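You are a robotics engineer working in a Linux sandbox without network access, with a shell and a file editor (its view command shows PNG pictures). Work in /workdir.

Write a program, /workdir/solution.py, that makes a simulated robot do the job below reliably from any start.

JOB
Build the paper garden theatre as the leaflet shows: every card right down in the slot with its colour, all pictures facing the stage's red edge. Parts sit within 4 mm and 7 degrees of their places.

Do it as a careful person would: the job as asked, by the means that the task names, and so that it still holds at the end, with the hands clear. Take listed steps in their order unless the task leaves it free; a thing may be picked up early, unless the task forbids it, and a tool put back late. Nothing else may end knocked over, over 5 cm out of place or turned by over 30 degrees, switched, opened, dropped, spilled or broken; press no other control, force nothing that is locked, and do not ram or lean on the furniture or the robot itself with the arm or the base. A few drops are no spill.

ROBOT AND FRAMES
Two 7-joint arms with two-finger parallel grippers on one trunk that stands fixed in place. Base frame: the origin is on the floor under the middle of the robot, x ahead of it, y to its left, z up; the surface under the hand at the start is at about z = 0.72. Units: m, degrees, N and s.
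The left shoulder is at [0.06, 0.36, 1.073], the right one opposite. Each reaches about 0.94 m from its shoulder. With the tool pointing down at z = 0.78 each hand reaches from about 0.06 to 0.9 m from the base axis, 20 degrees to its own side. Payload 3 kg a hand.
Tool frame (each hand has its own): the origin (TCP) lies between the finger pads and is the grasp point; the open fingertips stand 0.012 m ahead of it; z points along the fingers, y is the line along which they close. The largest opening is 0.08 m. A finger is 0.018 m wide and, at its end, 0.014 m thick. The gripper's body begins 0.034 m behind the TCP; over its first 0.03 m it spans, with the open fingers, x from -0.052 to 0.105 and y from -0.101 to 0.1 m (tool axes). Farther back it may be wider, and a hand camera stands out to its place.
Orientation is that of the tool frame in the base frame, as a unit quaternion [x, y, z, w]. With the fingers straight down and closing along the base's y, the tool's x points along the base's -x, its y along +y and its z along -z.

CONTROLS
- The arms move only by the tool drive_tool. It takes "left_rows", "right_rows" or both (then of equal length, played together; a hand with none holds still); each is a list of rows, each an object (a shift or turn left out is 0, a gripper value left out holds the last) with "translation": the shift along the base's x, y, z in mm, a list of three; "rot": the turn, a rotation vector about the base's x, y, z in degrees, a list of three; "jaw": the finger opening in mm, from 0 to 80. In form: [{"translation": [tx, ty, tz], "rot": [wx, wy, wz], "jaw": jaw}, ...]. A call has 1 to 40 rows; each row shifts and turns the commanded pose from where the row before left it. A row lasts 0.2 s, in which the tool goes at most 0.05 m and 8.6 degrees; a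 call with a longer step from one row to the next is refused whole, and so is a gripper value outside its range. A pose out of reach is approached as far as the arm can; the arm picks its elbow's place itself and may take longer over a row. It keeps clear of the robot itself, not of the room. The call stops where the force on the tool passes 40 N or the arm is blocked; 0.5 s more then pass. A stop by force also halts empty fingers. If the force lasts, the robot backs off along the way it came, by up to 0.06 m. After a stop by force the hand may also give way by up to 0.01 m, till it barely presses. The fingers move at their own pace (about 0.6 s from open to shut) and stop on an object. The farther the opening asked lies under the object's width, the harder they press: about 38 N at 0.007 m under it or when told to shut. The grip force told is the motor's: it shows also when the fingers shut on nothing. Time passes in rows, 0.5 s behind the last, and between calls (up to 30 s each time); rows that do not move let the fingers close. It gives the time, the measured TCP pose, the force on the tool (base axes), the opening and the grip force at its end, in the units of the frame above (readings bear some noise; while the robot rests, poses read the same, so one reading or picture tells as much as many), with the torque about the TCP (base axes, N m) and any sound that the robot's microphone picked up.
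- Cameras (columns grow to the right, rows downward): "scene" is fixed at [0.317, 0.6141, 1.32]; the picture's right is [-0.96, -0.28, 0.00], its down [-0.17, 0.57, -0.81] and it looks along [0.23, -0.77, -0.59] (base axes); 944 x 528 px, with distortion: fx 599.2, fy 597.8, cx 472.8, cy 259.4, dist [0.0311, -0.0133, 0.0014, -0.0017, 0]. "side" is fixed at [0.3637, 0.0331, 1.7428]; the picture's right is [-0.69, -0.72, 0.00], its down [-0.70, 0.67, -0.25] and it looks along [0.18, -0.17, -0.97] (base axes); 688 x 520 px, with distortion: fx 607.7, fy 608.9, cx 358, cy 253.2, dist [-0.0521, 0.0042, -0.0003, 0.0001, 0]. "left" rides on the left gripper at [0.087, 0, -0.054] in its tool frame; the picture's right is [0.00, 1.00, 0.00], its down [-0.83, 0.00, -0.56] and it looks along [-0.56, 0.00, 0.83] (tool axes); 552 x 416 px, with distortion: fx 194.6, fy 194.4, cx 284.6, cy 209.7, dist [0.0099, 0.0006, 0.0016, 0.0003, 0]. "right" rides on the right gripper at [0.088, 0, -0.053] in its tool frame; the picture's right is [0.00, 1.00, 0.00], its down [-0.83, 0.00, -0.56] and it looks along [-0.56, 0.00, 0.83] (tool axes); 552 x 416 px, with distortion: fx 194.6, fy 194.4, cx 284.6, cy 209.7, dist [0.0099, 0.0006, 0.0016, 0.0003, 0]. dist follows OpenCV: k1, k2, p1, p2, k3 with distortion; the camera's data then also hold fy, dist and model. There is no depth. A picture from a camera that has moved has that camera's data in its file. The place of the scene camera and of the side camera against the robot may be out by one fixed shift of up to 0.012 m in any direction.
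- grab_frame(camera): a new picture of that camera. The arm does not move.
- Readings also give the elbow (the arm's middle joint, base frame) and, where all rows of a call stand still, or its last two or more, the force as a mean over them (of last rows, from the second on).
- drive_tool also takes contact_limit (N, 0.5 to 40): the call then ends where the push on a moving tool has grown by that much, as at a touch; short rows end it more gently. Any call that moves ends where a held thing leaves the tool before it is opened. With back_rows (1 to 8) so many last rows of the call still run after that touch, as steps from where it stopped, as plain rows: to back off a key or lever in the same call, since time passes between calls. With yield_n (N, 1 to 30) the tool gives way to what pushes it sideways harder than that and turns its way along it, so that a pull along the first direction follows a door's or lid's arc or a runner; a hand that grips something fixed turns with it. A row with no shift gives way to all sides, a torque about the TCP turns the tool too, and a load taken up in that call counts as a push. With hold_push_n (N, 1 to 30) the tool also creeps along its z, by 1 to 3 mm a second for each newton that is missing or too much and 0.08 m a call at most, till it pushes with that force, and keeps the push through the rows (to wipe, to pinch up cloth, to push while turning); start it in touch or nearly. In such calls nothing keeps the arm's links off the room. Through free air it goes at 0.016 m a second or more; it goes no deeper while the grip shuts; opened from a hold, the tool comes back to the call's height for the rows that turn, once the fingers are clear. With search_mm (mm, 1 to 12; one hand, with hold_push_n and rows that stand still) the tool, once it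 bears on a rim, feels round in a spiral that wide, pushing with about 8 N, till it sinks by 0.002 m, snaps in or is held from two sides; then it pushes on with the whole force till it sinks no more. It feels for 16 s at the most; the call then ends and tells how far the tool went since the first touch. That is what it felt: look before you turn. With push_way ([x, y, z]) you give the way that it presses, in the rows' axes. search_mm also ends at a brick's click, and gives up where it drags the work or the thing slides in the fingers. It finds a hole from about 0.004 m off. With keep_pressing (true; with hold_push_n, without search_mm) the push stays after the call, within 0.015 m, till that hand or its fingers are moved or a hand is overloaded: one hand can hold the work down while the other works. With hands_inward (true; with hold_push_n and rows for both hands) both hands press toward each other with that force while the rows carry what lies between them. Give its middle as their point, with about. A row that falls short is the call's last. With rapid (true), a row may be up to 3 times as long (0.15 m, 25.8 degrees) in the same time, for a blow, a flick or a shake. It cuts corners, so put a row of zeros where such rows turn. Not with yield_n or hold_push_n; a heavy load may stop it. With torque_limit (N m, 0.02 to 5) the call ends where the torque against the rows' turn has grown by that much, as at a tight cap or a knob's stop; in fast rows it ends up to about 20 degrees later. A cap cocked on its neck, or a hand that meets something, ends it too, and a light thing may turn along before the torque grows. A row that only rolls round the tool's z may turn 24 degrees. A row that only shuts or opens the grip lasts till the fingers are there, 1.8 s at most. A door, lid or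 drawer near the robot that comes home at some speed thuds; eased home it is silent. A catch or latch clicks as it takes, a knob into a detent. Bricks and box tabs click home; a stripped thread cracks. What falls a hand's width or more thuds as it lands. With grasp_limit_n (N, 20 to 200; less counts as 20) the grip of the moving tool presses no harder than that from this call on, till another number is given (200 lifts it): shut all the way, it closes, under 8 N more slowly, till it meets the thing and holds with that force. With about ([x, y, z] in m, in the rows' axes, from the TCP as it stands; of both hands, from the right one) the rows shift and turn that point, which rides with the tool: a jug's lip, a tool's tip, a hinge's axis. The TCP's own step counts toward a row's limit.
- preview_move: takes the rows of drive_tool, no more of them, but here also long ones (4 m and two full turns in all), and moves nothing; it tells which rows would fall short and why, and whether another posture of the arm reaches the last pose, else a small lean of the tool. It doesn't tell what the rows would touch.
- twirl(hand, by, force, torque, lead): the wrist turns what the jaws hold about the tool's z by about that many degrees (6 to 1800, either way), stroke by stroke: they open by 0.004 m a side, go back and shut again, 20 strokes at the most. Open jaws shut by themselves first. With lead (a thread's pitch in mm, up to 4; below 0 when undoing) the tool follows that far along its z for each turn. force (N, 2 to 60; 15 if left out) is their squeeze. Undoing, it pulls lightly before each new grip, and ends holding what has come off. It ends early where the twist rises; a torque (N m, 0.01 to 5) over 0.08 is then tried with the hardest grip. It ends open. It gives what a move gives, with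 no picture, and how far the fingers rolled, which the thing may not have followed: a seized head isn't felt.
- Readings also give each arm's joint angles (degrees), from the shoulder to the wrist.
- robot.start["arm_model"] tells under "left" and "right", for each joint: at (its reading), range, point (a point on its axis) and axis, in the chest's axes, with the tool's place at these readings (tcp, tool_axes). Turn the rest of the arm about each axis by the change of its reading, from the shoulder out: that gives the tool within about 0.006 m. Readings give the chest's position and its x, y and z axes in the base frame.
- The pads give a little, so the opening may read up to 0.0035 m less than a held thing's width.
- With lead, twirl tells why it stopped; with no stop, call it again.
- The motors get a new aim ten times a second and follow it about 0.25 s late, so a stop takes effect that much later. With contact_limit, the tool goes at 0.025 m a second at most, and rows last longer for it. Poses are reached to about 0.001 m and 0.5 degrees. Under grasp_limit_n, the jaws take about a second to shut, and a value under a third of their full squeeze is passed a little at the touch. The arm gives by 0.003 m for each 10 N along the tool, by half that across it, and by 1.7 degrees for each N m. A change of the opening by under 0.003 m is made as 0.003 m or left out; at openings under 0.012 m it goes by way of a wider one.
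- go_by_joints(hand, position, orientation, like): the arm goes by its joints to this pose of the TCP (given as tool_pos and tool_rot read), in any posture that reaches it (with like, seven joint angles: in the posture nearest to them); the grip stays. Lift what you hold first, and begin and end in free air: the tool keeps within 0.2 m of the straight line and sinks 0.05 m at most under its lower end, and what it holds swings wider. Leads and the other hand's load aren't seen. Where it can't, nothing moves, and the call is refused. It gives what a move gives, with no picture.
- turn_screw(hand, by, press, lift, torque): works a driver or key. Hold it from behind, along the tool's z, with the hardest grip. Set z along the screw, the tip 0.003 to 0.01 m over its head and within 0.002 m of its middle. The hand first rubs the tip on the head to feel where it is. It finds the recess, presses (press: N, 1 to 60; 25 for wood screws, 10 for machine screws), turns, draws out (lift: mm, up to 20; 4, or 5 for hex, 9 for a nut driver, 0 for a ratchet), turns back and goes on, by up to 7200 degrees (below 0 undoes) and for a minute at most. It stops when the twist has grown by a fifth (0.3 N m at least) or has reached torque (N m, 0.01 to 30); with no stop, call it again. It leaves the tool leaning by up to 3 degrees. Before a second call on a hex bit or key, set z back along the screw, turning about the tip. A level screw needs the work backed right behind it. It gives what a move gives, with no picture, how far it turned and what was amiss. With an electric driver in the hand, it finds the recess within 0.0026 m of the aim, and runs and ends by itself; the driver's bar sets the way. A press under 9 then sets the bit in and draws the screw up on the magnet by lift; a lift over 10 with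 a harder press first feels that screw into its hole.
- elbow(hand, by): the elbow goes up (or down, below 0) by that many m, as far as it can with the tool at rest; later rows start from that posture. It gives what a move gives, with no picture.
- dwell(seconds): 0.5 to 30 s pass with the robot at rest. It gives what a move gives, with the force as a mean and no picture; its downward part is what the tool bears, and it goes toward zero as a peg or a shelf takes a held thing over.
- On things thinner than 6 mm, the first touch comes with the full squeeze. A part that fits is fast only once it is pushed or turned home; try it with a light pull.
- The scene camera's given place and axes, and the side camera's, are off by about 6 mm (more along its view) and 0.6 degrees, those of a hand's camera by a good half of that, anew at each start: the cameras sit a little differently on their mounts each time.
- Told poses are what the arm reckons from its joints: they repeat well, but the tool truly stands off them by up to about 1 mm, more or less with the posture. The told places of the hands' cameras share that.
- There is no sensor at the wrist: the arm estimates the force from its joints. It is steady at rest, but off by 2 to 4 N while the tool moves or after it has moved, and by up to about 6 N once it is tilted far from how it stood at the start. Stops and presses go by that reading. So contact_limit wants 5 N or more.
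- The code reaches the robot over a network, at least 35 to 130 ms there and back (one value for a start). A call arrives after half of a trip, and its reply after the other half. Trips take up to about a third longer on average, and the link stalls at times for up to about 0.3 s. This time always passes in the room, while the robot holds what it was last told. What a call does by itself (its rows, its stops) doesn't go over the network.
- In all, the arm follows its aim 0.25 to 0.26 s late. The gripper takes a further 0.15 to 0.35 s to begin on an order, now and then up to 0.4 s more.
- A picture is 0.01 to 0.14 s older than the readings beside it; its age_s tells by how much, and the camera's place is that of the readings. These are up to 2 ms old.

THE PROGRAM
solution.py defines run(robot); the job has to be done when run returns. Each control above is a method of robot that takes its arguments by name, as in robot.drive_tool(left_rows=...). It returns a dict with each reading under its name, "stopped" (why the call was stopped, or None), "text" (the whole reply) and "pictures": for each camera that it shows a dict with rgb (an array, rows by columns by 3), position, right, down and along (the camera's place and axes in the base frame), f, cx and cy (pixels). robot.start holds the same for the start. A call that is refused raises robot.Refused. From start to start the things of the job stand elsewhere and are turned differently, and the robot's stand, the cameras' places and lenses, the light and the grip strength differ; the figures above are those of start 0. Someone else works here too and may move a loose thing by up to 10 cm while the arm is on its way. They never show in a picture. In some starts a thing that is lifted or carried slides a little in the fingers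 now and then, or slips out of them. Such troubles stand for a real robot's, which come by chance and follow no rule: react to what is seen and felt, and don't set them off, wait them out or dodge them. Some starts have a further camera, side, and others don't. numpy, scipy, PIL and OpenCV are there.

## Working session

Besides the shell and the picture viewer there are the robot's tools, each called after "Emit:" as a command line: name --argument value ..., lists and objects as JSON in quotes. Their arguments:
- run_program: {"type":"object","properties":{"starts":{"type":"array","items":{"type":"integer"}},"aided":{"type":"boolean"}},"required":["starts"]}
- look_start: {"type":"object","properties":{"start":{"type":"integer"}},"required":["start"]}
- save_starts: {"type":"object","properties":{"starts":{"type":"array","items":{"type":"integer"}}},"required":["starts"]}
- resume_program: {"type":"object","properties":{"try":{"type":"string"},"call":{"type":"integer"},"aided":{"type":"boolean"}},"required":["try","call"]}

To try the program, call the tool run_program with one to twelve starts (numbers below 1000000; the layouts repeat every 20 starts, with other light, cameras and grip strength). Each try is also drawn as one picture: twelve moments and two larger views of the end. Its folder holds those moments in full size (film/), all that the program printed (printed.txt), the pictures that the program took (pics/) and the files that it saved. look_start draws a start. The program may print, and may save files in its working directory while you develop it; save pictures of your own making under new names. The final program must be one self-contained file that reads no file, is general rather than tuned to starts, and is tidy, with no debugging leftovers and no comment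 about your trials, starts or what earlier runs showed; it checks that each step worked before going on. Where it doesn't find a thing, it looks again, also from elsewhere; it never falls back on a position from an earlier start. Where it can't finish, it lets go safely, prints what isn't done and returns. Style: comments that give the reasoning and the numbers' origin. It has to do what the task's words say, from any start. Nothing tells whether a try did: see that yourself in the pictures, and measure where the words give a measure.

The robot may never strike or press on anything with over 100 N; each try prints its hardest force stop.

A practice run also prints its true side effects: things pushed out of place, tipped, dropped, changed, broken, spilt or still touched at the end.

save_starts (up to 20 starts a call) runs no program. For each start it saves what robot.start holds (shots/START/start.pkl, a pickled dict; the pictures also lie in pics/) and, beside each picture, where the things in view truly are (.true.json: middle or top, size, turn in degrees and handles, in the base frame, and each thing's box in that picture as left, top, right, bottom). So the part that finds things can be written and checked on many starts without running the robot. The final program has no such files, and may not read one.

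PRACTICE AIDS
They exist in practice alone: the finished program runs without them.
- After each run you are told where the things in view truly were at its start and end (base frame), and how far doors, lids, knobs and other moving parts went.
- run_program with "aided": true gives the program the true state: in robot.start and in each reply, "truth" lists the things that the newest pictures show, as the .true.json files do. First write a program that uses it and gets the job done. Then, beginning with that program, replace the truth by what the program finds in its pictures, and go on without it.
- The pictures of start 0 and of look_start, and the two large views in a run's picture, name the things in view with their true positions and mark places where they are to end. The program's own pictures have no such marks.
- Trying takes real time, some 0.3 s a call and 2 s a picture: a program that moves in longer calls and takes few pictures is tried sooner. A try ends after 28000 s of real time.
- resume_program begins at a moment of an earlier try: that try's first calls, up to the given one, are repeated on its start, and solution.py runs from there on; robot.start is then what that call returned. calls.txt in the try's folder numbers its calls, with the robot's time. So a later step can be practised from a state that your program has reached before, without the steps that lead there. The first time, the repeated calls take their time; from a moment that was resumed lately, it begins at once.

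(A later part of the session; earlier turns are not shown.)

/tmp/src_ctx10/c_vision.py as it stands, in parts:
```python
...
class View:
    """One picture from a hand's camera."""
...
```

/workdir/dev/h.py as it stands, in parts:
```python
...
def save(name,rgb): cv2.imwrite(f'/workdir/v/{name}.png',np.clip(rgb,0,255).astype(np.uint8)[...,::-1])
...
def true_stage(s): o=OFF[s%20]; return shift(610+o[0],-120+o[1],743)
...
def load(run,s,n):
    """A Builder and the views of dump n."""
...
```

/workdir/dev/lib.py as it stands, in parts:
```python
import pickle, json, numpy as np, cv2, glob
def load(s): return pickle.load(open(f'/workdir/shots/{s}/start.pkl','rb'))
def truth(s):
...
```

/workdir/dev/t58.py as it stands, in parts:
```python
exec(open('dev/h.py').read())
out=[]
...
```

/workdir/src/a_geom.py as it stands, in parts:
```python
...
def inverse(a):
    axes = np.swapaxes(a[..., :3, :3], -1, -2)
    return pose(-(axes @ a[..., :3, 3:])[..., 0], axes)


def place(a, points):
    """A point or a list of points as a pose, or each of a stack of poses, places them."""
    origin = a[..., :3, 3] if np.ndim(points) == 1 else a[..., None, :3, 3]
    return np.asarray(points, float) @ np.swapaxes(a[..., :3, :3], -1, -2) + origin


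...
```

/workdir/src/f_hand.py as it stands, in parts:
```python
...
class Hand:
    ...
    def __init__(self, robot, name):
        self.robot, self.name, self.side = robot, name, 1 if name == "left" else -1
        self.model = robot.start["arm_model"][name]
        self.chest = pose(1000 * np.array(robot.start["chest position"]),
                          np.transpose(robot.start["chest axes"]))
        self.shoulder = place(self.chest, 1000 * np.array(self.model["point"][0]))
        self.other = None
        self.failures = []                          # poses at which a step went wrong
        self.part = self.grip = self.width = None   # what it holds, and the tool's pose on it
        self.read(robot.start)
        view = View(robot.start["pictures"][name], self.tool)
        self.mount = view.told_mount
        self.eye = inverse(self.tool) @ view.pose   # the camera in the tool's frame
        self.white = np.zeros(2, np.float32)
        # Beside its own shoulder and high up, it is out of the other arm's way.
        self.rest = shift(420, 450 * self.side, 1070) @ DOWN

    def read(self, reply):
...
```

View /workdir/v/a.png

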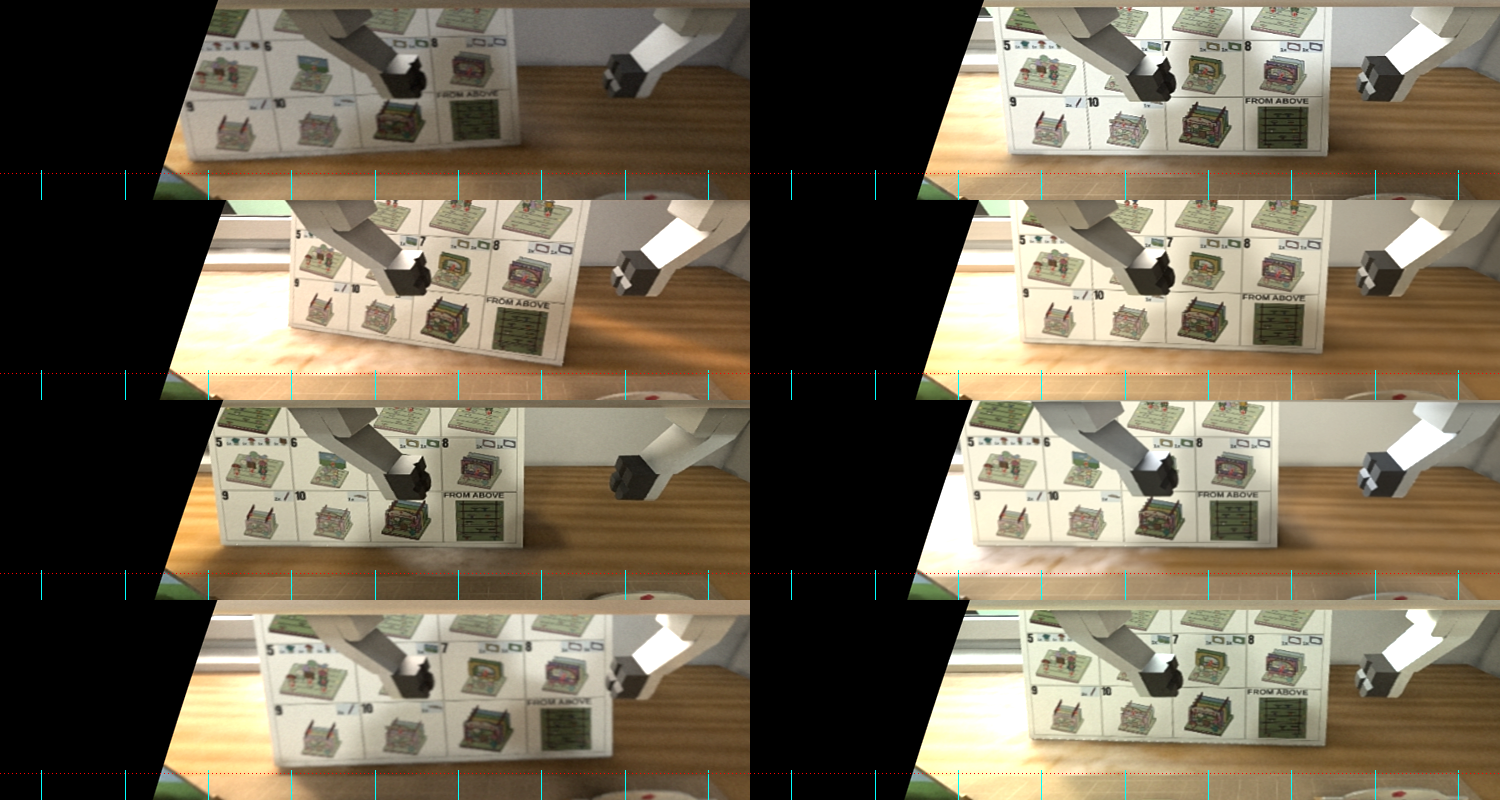

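```bash
cd /workdir; cat > dev/t59.py <<'E'
exec(open('dev/h.py').read())
out=[]
for s in range(20):
    st=pickle.load(open(f'shots/{s}/start.pkl','rb')); S=true_stage(s); ims=[]
    v=View(st['pictures']['right'],np.eye(4)); v=View(st['pictures']['scene'],np.eye(4))
    x,y=np.meshgrid(np.arange(330,60,-2.),np.arange(380,-480,-2.4),indexing='ij')
    c=place(inverse(v.pose)@S,np.c_[x.ravel(),y.ravel(),np.full(x.size,-23.)])
    px=(c[:,:2]/np.maximum(c[:,2:],1)*v.f+v.centre).astype(np.float32).reshape(y.shape+(2,))
    im=cv2.remap(v.rgb,px[...,0],px[...,1],cv2.INTER_LINEAR)
    im[::3,int((380+330)/2.4)]=(0,255,255); im[int((330-138)/2),::3]=(255,0,0)
    cv2.putText(im,str(s),(3,15),0,0.5,(255,255,0)); out.append(im)
save('a',np.vstack([np.hstack(out[i:i+4]) for i in range(0,20,4)])*1.1)
E
python3 dev/t59.py
```

```text
(no output)
```

View /workdir/v/a.png

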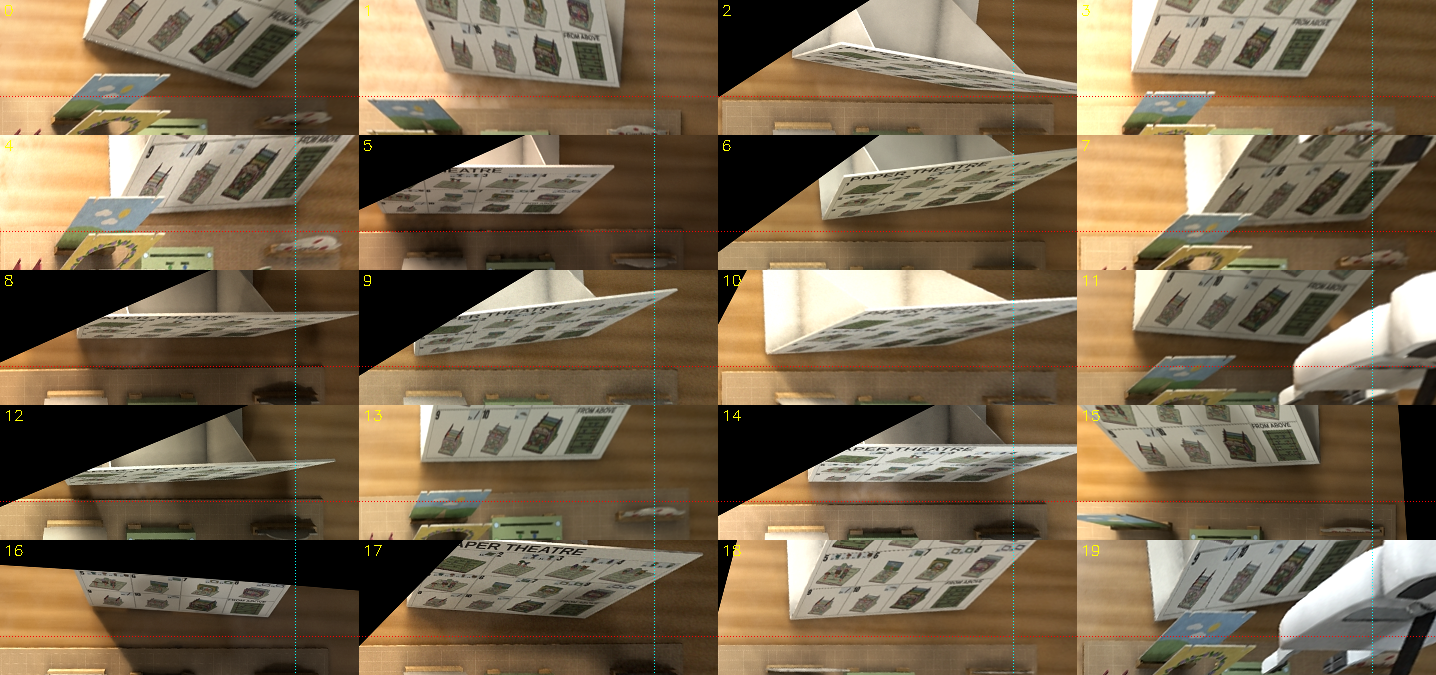

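```bash
cd /workdir && ls src dev | head -120 && wc -l src/*
```

```text
dev:
M0.pkl
M7.pkl
M7b.pkl
M7c.pkl
base.py
cal0.py
cases.pkl
cases2.pkl
common.py
dig.py
drop.py
e1.py
e2.py
e3.py
e4.py
e5.py
e6.py
e7.py
ed.py
ends.py
flat.pkl
h.py
hunt.py
kin.py
lean.py
lib.py
lint.py
m1.py
m2.py
m3.py
m4.py
m5.py
m6.py
mk.sh
q.pkl
salt.py
salt_long.py
st.py
t1.py
t10.py
t11.py
t12.py
t13.py
t14.py
t15.py
t16.py
t17.py
t18.py
t19.py
t2.py
t20.py
t21.py
t22.py
t23.py
t24.py
t25.py
t26.py
t26s.py
t27.py
t28.py
t29.py
t3.py
t30.py
t31.py
t32.py
t33.py
t34.py
t35.py
t36.py
t37.py
t38.py
t39.py
t4.py
t40.py
t41.py
t42.py
t5.py
t50.py
t51.py
t52.py
t53.py
t54.py
t55.py
t56.py
t57.py
t58.py
t59.py
t6.py
t7.py
t8.py
t9.py
v0.py
wrap.py

src:
0_head.py
a_geom.py
b_kit.py
c_vision.py
d_room.py
e_grips.py
f_hand.py
g_crew.py
h_route.py
h_slide.py
i_job.py
    13 src/0_head.py
    86 src/a_geom.py
   317 src/b_kit.py
   318 src/c_vision.py
   201 src/d_room.py
   124 src/e_grips.py
   206 src/f_hand.py
   512 src/g_crew.py
   179 src/h_route.py
    55 src/h_slide.py
   454 src/i_job.py
  2465 total
```

```bash
cd /workdir && cat src/0_head.py src/a_geom.py src/b_kit.py
```

```text
"""Builds the paper garden theatre with two arms and the cameras on their hands.

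1. Survey. The stage is searched for from high up, each hand's camera is calibrated on it,
   and every card is found by matching its known outline and colours to the pictures.
2. Build, in the leaflet's order: ten figures, five wide cards, two combs and the sign.
   Each part is measured from near by, gripped by its faces, handed over if the other arm
   reaches its slot better, lowered by feel, let go and measured again in its slot.
3. Recover. A step that fails raises Trouble. The board is then measured anew, a card that
   has slipped or been moved is searched for and picked up as it lies, and the work goes on.

Lengths are in mm, angles in degrees and forces in N; poses are 4 x 4 matrices in the robot's
base frame unless they are said to be in another one.
"""
import contextlib
import copy
import itertools
from collections import namedtuple

import cv2
import numpy as np
from scipy.optimize import least_squares, linear_sum_assignment
from scipy.spatial.transform import Rotation

# ---------------------------------------------------------------------------
# Poses
# ---------------------------------------------------------------------------


def pose(position=(0, 0, 0), axes=None):
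    """A 4 x 4 pose, or a stack of them from stacks of positions and axes."""
    axes = np.eye(3) if axes is None else np.asarray(axes)
    out = np.zeros(np.broadcast_shapes(np.shape(position)[:-1], axes.shape[:-2]) + (4, 4))
    out[..., :3, :3], out[..., :3, 3], out[..., 3, 3] = axes, position, 1
    return out


def shift(x=0.0, y=0.0, z=0.0):
    return pose(np.stack(np.broadcast_arrays(x, y, z), -1))


def turn(x=0.0, y=0.0, z=0.0):
    """A turn by a rotation vector in degrees."""
    vectors = np.stack(np.broadcast_arrays(x, y, z), -1)
    axes = Rotation.from_rotvec(vectors.reshape(-1, 3), degrees=True).as_matrix()
    return pose(axes=axes.reshape(vectors.shape + (3,)))


def inverse(a):
    axes = np.swapaxes(a[..., :3, :3], -1, -2)
    return pose(-(axes @ a[..., :3, 3:])[..., 0], axes)


def place(a, points):
    """A point or a list of points as a pose, or each of a stack of poses, places them."""
    origin = a[..., :3, 3] if np.ndim(points) == 1 else a[..., None, :3, 3]
    return np.asarray(points, float) @ np.swapaxes(a[..., :3, :3], -1, -2) + origin


def step(six):
    """Three shifts and three turns as a pose."""
    six = np.moveaxis(six, -1, 0)
    return shift(*six[:3]) @ turn(*six[3:])


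def six_of(a):
    turned = Rotation.from_matrix(a[..., :3, :3]).as_rotvec(degrees=True)
    return np.concatenate([a[..., :3, 3], turned], -1)


def dot(a, b):
    return np.einsum("...i,...i", a, b)


def norm(v):
    return np.sqrt(dot(v, v))


def unit(v):
    return v / np.maximum(norm(v), 1e-9)[..., None]


def arccos(c):
    return np.degrees(np.arccos(np.clip(c, -1, 1)))


def wrapped(degrees):
    return (degrees + 180) % 360 - 180


def angle_between(a, b):
    return arccos(((a[..., :3, :3] * b[..., :3, :3]).sum((-1, -2)) - 1) / 2)


def distance_between(a, b):
    return norm(a[..., :3, 3] - b[..., :3, 3])


def grid(*ranges):
    return np.stack(np.meshgrid(*ranges, indexing="ij"), -1).reshape(-1, len(ranges))


# ---------------------------------------------------------------------------
# The kit. Sizes and colours are the printed kit's own, measured on its cards.
# A card's frame: x to the right as its picture is seen, y up from its foot,
# z out of the picture. The stage's frame: origin on its top in the middle of
# the third long slot, x away from the red edge, z up.
# ---------------------------------------------------------------------------

CARD = 3.0            # thickness of every card
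TAB = 13.0            # the tab that goes into a slot
STAGE_HEIGHT = 17.0   # the stage's top over the board
BOARD = 6.0           # the board's top over the table
STAGE_TOP = 720 + BOARD + STAGE_HEIGHT   # the job's text has the table at about 720 mm
RASTER = 4            # cells per mm of a drawn shape

CREAM, WOOD, LAWN = (235, 226, 204), (177, 146, 109), (175, 190, 144)
LEAF, BARK = (88, 140, 78), (116, 80, 58)


def oval(x, y, a, b=None, angle=0.0, start=0.0, end=360.0):
    t = np.radians(np.linspace(start, end, 33))
    points = np.c_[a * np.cos(t), (b or a) * np.sin(t), 0 * t]
    return place(turn(z=angle), points)[:, :2] + (x, y)


def box(x0, x1, y0, y1):
    return np.array([(x0, y0), (x1, y0), (x1, y1), (x0, y1)], float)


def mirrored(half):
    half = np.array(half, float)
    return np.vstack([half, half[::-1] * (-1, 1)])


def petals(y, count, first, ring, a, b):
    angles = first + np.arange(count) * 360 / count
    return [oval(ring * np.cos(np.radians(t)), y + ring * np.sin(np.radians(t)), a, b, t)
            for t in angles]


def notch(x, y, depth, mouth):
    """A 3.6 mm cut with a chamfered mouth; depth above 0 cuts upward."""
    way, lip = np.sign(depth), mouth / 2 - 1.8
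    return mirrored([(mouth / 2, -way), (mouth / 2, 0), (1.8, way * lip), (1.8, depth)]) + (x, y)


def along_edge(ring, spacing):
    """Evenly spaced points on a closed line, and its direction at each."""
    ring = np.vstack([ring, ring[:1]])
    run = np.r_[0, np.cumsum(np.linalg.norm(np.diff(ring, axis=0), axis=1))]
    count = max(int(run[-1] / spacing), 4)
    at = (np.arange(count) + 0.5) * run[-1] / count
    sides = np.minimum(np.searchsorted(run, at), len(ring) - 1)
    points = np.c_[np.interp(at, run, ring[:, 0]), np.interp(at, run, ring[:, 1])]
    return points, unit(ring[sides] - ring[sides - 1])


def at_level(points, z=0.0):
    return np.c_[points, np.full(len(points), z)]


def chroma(rgb):
    """Colour without brightness: red against green, yellow against blue."""
    r, g, b = np.moveaxis(np.log(np.asarray(rgb, np.float32) + 12), -1, 0)
    return np.stack([r - g, (r + g) / 2 - b], -1)


class Shape:
    """A flat shape of some thickness, with a picture on its +z face."""

    def __init__(self, plain, cuts=(), paint=(), border=0.0, lines=(), colour=CREAM,
                 back=CREAM, faces=(-CARD / 2, CARD / 2)):
        self.faces, self.back = faces, chroma(back)
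        self.corner = np.vstack(list(plain) + [s for _, art in paint for s in art]).min(0) - 12
        size = self.cell(np.vstack(list(plain) + [s for _, art in paint for s in art]).max(0) + 12)
        solid = np.zeros(size[::-1].astype(int), np.uint8)
        picture = np.full(solid.shape + (3,), colour, np.uint8)
        for ink, art in paint:
            self.fill(picture, art, ink)
            self.fill(solid, art, 1)
        # A small card is cut out round its figure, leaving a border, above the tab.
        self.lines = list(lines) + (self.rings_of(solid) if border else [])
        solid = np.uint8(cv2.distanceTransform(1 - solid, cv2.DIST_L2, 5) < border * RASTER)
        solid[:int(self.cell((0, TAB))[1] + 0.5)] = 0
        self.fill(solid, plain, 1)
        cv2.drawContours(solid, cv2.findContours(solid, cv2.RETR_EXTERNAL, 1)[0], -1, 1, -1)
        self.fill(solid, cuts, 0)
        self.rings = self.rings_of(solid)
        self.distance = (cv2.distanceTransform(1 - solid, cv2.DIST_L2, 5)
                         - cv2.distanceTransform(solid, cv2.DIST_L2, 5)) / RASTER
        self.low, self.high = np.vstack(self.rings).min(0), np.vstack(self.rings).max(0)
        self.middle = np.r_[(self.low + self.high) / 2, np.mean(faces)]
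        self.span = np.linalg.norm(self.high - self.low)
        self.radius = np.hypot(self.span, faces[1] - faces[0]) / 2
        self.edges = {"coarse": self.edge_points(self.span / 16),
                      "fine": self.edge_points(min(self.span / 45, 3.0))}

        def colours_at(points):
            return chroma(picture[tuple(self.cell(points).astype(int).T[::-1])])

        # A few spots rate a pose by its colours; many tell the front from the back.
        self.spots = self.inner_points(np.sqrt(solid.sum() / 45) / RASTER, 1.0)
        self.colours = colours_at(self.spots)
        self.face = self.inner_points(self.span / 40, 1.0)
        self.inks = colours_at(self.face)
        self.painted = norm(self.inks - self.back) > 0.25
        # Points on the rims, for clearances.
        rim = np.vstack([along_edge(ring, 4.0)[0] for ring in self.rings])
        levels = np.linspace(*faces, 2 + int((faces[1] - faces[0]) / 10))
        self.skin = np.vstack([at_level(rim, z) for z in levels])
        self.wires = ([at_level(ring, z) for ring in self.rings for z in faces]
                      + [at_level(line, faces[1]) for line in lines])

    def cell(self, points):
        return (np.asarray(points) - self.corner) * RASTER

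    def fill(self, image, polygons, value):
        for polygon in polygons:
            cv2.fillPoly(image, [np.round(16 * (self.cell(polygon) - 0.5)).astype(np.int32)],
                         value, shift=4)

    def rings_of(self, image):
        return [(cv2.approxPolyDP(ring, 1.0, True)[:, 0] + 0.5) / RASTER + self.corner
                for ring in cv2.findContours(image, cv2.RETR_LIST, 1)[0] if len(ring) > 10 * RASTER]

    def outside(self, points):
        """Distance of points from the outline, in its plane; below 0 inside."""
        cells = self.cell(points[..., :2])
        near = np.clip(cells, 0, np.array(self.distance.shape[::-1]) - 1)
        return self.distance[near[..., 1].astype(int), near[..., 0].astype(int)] + norm(cells - near) / RASTER

    def gap(self, points):
        """Distance of points from the solid."""
        return np.maximum(self.outside(points), np.maximum(self.faces[0] - points[..., 2],
                                                           points[..., 2] - self.faces[1]))

    def inner_points(self, spacing, margin):
        points = grid(*(np.arange(a + spacing / 2, b, spacing) for a, b in zip(self.low, self.high)))
        return points[self.outside(points) < -margin]

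    def edge_points(self, spacing):
        """Points and directions of the cut edge and of printed lines, which of them are
        printed, and the way that a card's cut wall faces there."""
        walks = [along_edge(ring, spacing) for ring in self.rings + self.lines]
        points, ways = (np.vstack(a) for a in zip(*walks))
        printed = np.concatenate([np.full(len(w[0]), i >= len(self.rings)) for i, w in enumerate(walks)])
        walls = np.c_[ways[:, 1], -ways[:, 0]]
        walls *= np.sign(self.outside(points + walls) - self.outside(points - walls))[:, None]
        # The foot of a thick plate is blurred by its shadow.
        return points, ways, printed, walls * ~printed[:, None] * (np.ptp(self.faces) <= CARD)


def figure(*paint):
    """A small card: its painted figure on a 16 mm tab with shoulders."""
    foot = mirrored([(6.8, 0), (8, 2), (8, TAB), (10, TAB), (10, TAB + 3)])
    return Shape([foot], paint=paint, border=1.5)


def flower(*head):
    stalk = [box(-1.9, 1.9, 12, 40), oval(-6.1, 24.6, 9.3, 4, -56), oval(6.1, 26.2, 9.9, 4, 56)]
    return figure((LEAF, stalk), *head)


def wide_card(colour, window=None, paint=()):
    """A 144 x 113 mm card on a 120 mm tab, with two notches on top for the combs."""
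    outline = mirrored([(58.5, 0), (60, 2.5), (60, TAB), (72, TAB), (72, 113)])
    cuts = [notch(x, 113, -8, 7) for x in (-56, 56)]
    if window:
        half, top = window
        cuts.append(np.vstack([[(-half, 20), (half, 20)], oval(0, 62, half, top - 62, end=180)]))
    return Shape([outline], cuts, paint, colour=colour)


def comb():
    """A strip with five notches below for the wide cards, and one on top at each end."""
    cuts = [notch(x, 0, 11, 12) for x in range(-60, 61, 30)] + [notch(x, 32, -8, 7) for x in (-69, 69)]
    return Shape([box(-76, 76, 0, 32)], cuts, colour=(125, 62, 62), back=(125, 62, 62))


class Block:
    """A plain box that is only kept clear of and not looked for."""

    def __init__(self, x0, x1, y0, y1, z0, z1):
        self.low, self.high, self.faces = np.array([x0, y0]), np.array([x1, y1]), (z0, z1)
        first, last = np.array([x0, y0, z0]), np.array([x1, y1, z1])
        self.middle, self.half = (first + last) / 2, (last - first) / 2
        self.radius = norm(self.half)
        self.skin = np.vstack([grid(*(np.linspace(a, b, min(2 + int((b - a) / 8), 20) if i == edge else 2)
                                      for i, (a, b) in enumerate(zip(first, last))))
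                               for edge in range(3)])
        self.wires = [at_level(box(x0, x1, y0, y1), z) for z in (z0, (z0 + z1) / 2, z1)] + [
            at_level(box(x0, x1, z0, z1), y)[:, [0, 2, 1]] for y in (y0, y1)]

    def outside(self, points):
        return (np.abs(points[..., :2] - self.middle[:2]) - self.half[:2]).max(-1)

    def gap(self, points):
        beyond = np.abs(points - self.middle) - self.half
        x, y, z = np.moveaxis(beyond, -1, 0)
        return norm(np.maximum(beyond, 0)) + np.minimum(np.maximum(np.maximum(x, y), z), 0)


# A card that stands on the stage's top with its picture toward the red edge.
UPRIGHT = pose(axes=[[0, 0, -1], [-1, 0, 0], [0, 1, 0]])


class Thing:
    """A shape and where it is."""

    def __init__(self, name, shape, where=None):
        self.name, self.shape, self.pose = name, shape, where


# A place for a part in the stage's frame, and how far the part sinks into it.
Slot = namedtuple("Slot", "pose entry")


class Part(Thing):
    """A card of the kit. Its pose is None while it isn't known."""

    def __init__(self, name, kind, shape, seat):
        super().__init__(name, shape)
        self.kind, self.seat = kind, seat
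        self.holder = None    # the slot that it came from
        self.last = None      # where it was known to be before
        self.slipped = None   # where it last slipped out of a hand


def kit_parts():
    """The parts in the leaflet's order; each slot is the one with the part's colour."""
    cards = [
        ("bird", 45, -17, figure(
            (BARK, [box(-3.9, 3.9, TAB, 32)]),
            ((66, 108, 175), [oval(0, 39, 9.9, 7.9, 15), oval(6.9, 48, 5.3),
                              [(-15, 49), (-15, 41.7), (-9.4, 37), (-8.7, 42.4)]]),
            ((228, 158, 60), [[(10.6, 50), (14.7, 48.4), (10.6, 46.5)]]))),
        ("tree", 45, 16, figure(
            ((176, 98, 62), [mirrored([(6, TAB), (7.9, 24)])]),
            (BARK, [box(-1.8, 1.8, 24, 38)]),
            ((58, 112, 58), [oval(0, 49.1, 12.8)]))),
        ("butterfly", 15, -26, flower(
            ((214, 116, 42), [oval(s * 8.4, 52.8, 8, 5.7, s * 45) for s in (-1, 1)]
             + [oval(s * 6.2, 42, 5.2, 4.2, -s * 45) for s in (-1, 1)]),
            ((62, 46, 38), [oval(0, 47.3, 1.7, 8.8)]))),
        ("lupin", 15, 27, flower(
            ((128, 88, 160), [mirrored([(8, 32), (10.2, 36), (4.6, 60.5), (3, 62)])]))),
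        ("tulip", -15, -36, flower(
            ((218, 176, 50), [oval(s * 5.1, 49.4, 5.5, 10.8, -s * 12) for s in (-1, 0, 1)]))),
        ("daisy", -15, 36, flower(
            ((240, 238, 232), petals(48.2, 10, 0, 7.5, 5.5, 2.9)),
            ((218, 170, 45), [oval(0, 48.2, 3.9)]))),
        ("watering can", -78, -50, figure(
            ((62, 150, 150), [box(-9, 7, TAB, 40), oval(-9, 28.2, 6.1, 6.7), oval(13, 37.2, 2.2),
                              [(7, 19.5), (15, 36.3), (11, 38), (7, 28)]]))),
        ("toadstool", -78, 45, figure(
            ((218, 200, 156), [box(-6, 6, TAB, 32)]),
            ((175, 68, 60), [oval(0, 31.2, 15, end=180)]))),
        ("rose", -45, -41, flower(
            ((212, 126, 148), petals(47.2, 5, 90, 6.7, 5.8, 5.8) + [oval(0, 47.2, 5)]))),
        ("gate", -45, 0, figure(
            ((140, 94, 58), [mirrored([(3.3, TAB), (3.3, 40), (0, 44.6)]) + (x, 0)
                             for x in (-11.4, -3.8, 3.8, 11.4)]))),
        ("backdrop", 60, 0, wide_card((165, 198, 222), paint=[
            ((140, 180, 105), [box(-72, 72, 0, 54)])])),
        ("green arch", 30, 0, wide_card((140, 185, 120), (37, 87))),
        ("yellow arch", 0, 0, wide_card((232, 208, 110), (44, 91))),
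        ("purple arch", -30, 0, wide_card((180, 152, 205), (52, 94))),
        ("pink arch", -60, 0, wide_card((235, 160, 175), (59, 98))),
    ]
    parts = [Part(name, "figure" if shape.span < 100 else "wide", shape,
                  Slot(shift(x, y, -TAB) @ UPRIGHT, TAB))
             for name, x, y, shape in cards]
    # The wide cards stand 100 mm over the stage. A comb's 11 mm notches go into
    # their 8 mm ones, and the sign's 8 mm notches into the combs' 8 mm ones.
    for name, y in (("right comb", -56), ("left comb", 56)):
        parts.append(Part(name, "comb", comb(), Slot(shift(0, y, 80.5) @ turn(z=90) @ UPRIGHT, 19.5)))
    sign = Shape([box(-69, 69, 0, 22), oval(0, 22, 50, 18, end=180)],
                 [notch(x, 0, 8, 7) for x in (-56, 56)],
                 [((215, 110, 125), [oval(x, 13, 7) for x in (-39, 39)] + [oval(0, 29, 5)])],
                 lines=[oval(x, 13, 7) for x in (-39, 39)])
    return parts + [Part("sign", "sign", sign, Slot(shift(-69, 0, 96.5) @ UPRIGHT, 16.0))]


def stage_shape(parts):
    """The stage with its coloured dots, which lie symmetric and so measure best."""
    dots, slots = [], []
    for part in parts:
        x, y = part.seat.pose[:2, 3]
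        if part.kind == "figure":
            dots.append(oval(x - 8, y, 4.2))
            slots.append(box(x - 2, x + 2, y - 9, y + 9))
        elif part.kind == "wide":
            dots += [oval(x, -71, 5.3), oval(x, 71, 5.3)]
            slots.append(box(x - 2, x + 2, -61, 61))
    shape = Shape([box(-95, 75, -80, 80)], lines=dots, colour=LAWN, faces=(-STAGE_HEIGHT, 0))
    shape.wires += map(at_level, slots)
    return shape


# The gripper, in its tool frame, from the robot's description; a finger thickens
# from 14 mm at its pad toward its root. Profiles are drawn in the tool's y and z.
PROFILE = pose(axes=[[0, 0, 1], [1, 0, 0], [0, 1, 0]])
SIDES = turn(z=[0, 180])
FINGERTIP = 12.0
FINGER = Shape([[(0, FINGERTIP), (14, FINGERTIP), (14, -4), (24, -20), (29, -34), (0, -34)]],
               faces=(-9.5, 9.5))
PALM = Block(-101, 101, -100, -34, -33, 33)
BRACKETS = Block(-32, 32, -95, -34, -52, 105)
WRIST = Block(-60, 60, -270, -100, -60, 60)
PAD = np.array([(x, 0, z) for x in (-7, -3.5, 0, 3.5, 7) for z in (-3, 0, 3, 6, 9)], float)


def gripper(tool, jaw):
    """The solids of a gripper; its camera sits inside the last one."""
    fingers = [Thing("finger", FINGER, tool @ side @ shift(y=jaw / 2) @ PROFILE) for side in SIDES]
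    return fingers + [Thing("hand", shape, tool @ PROFILE) for shape in (PALM, WRIST, BRACKETS)]
```

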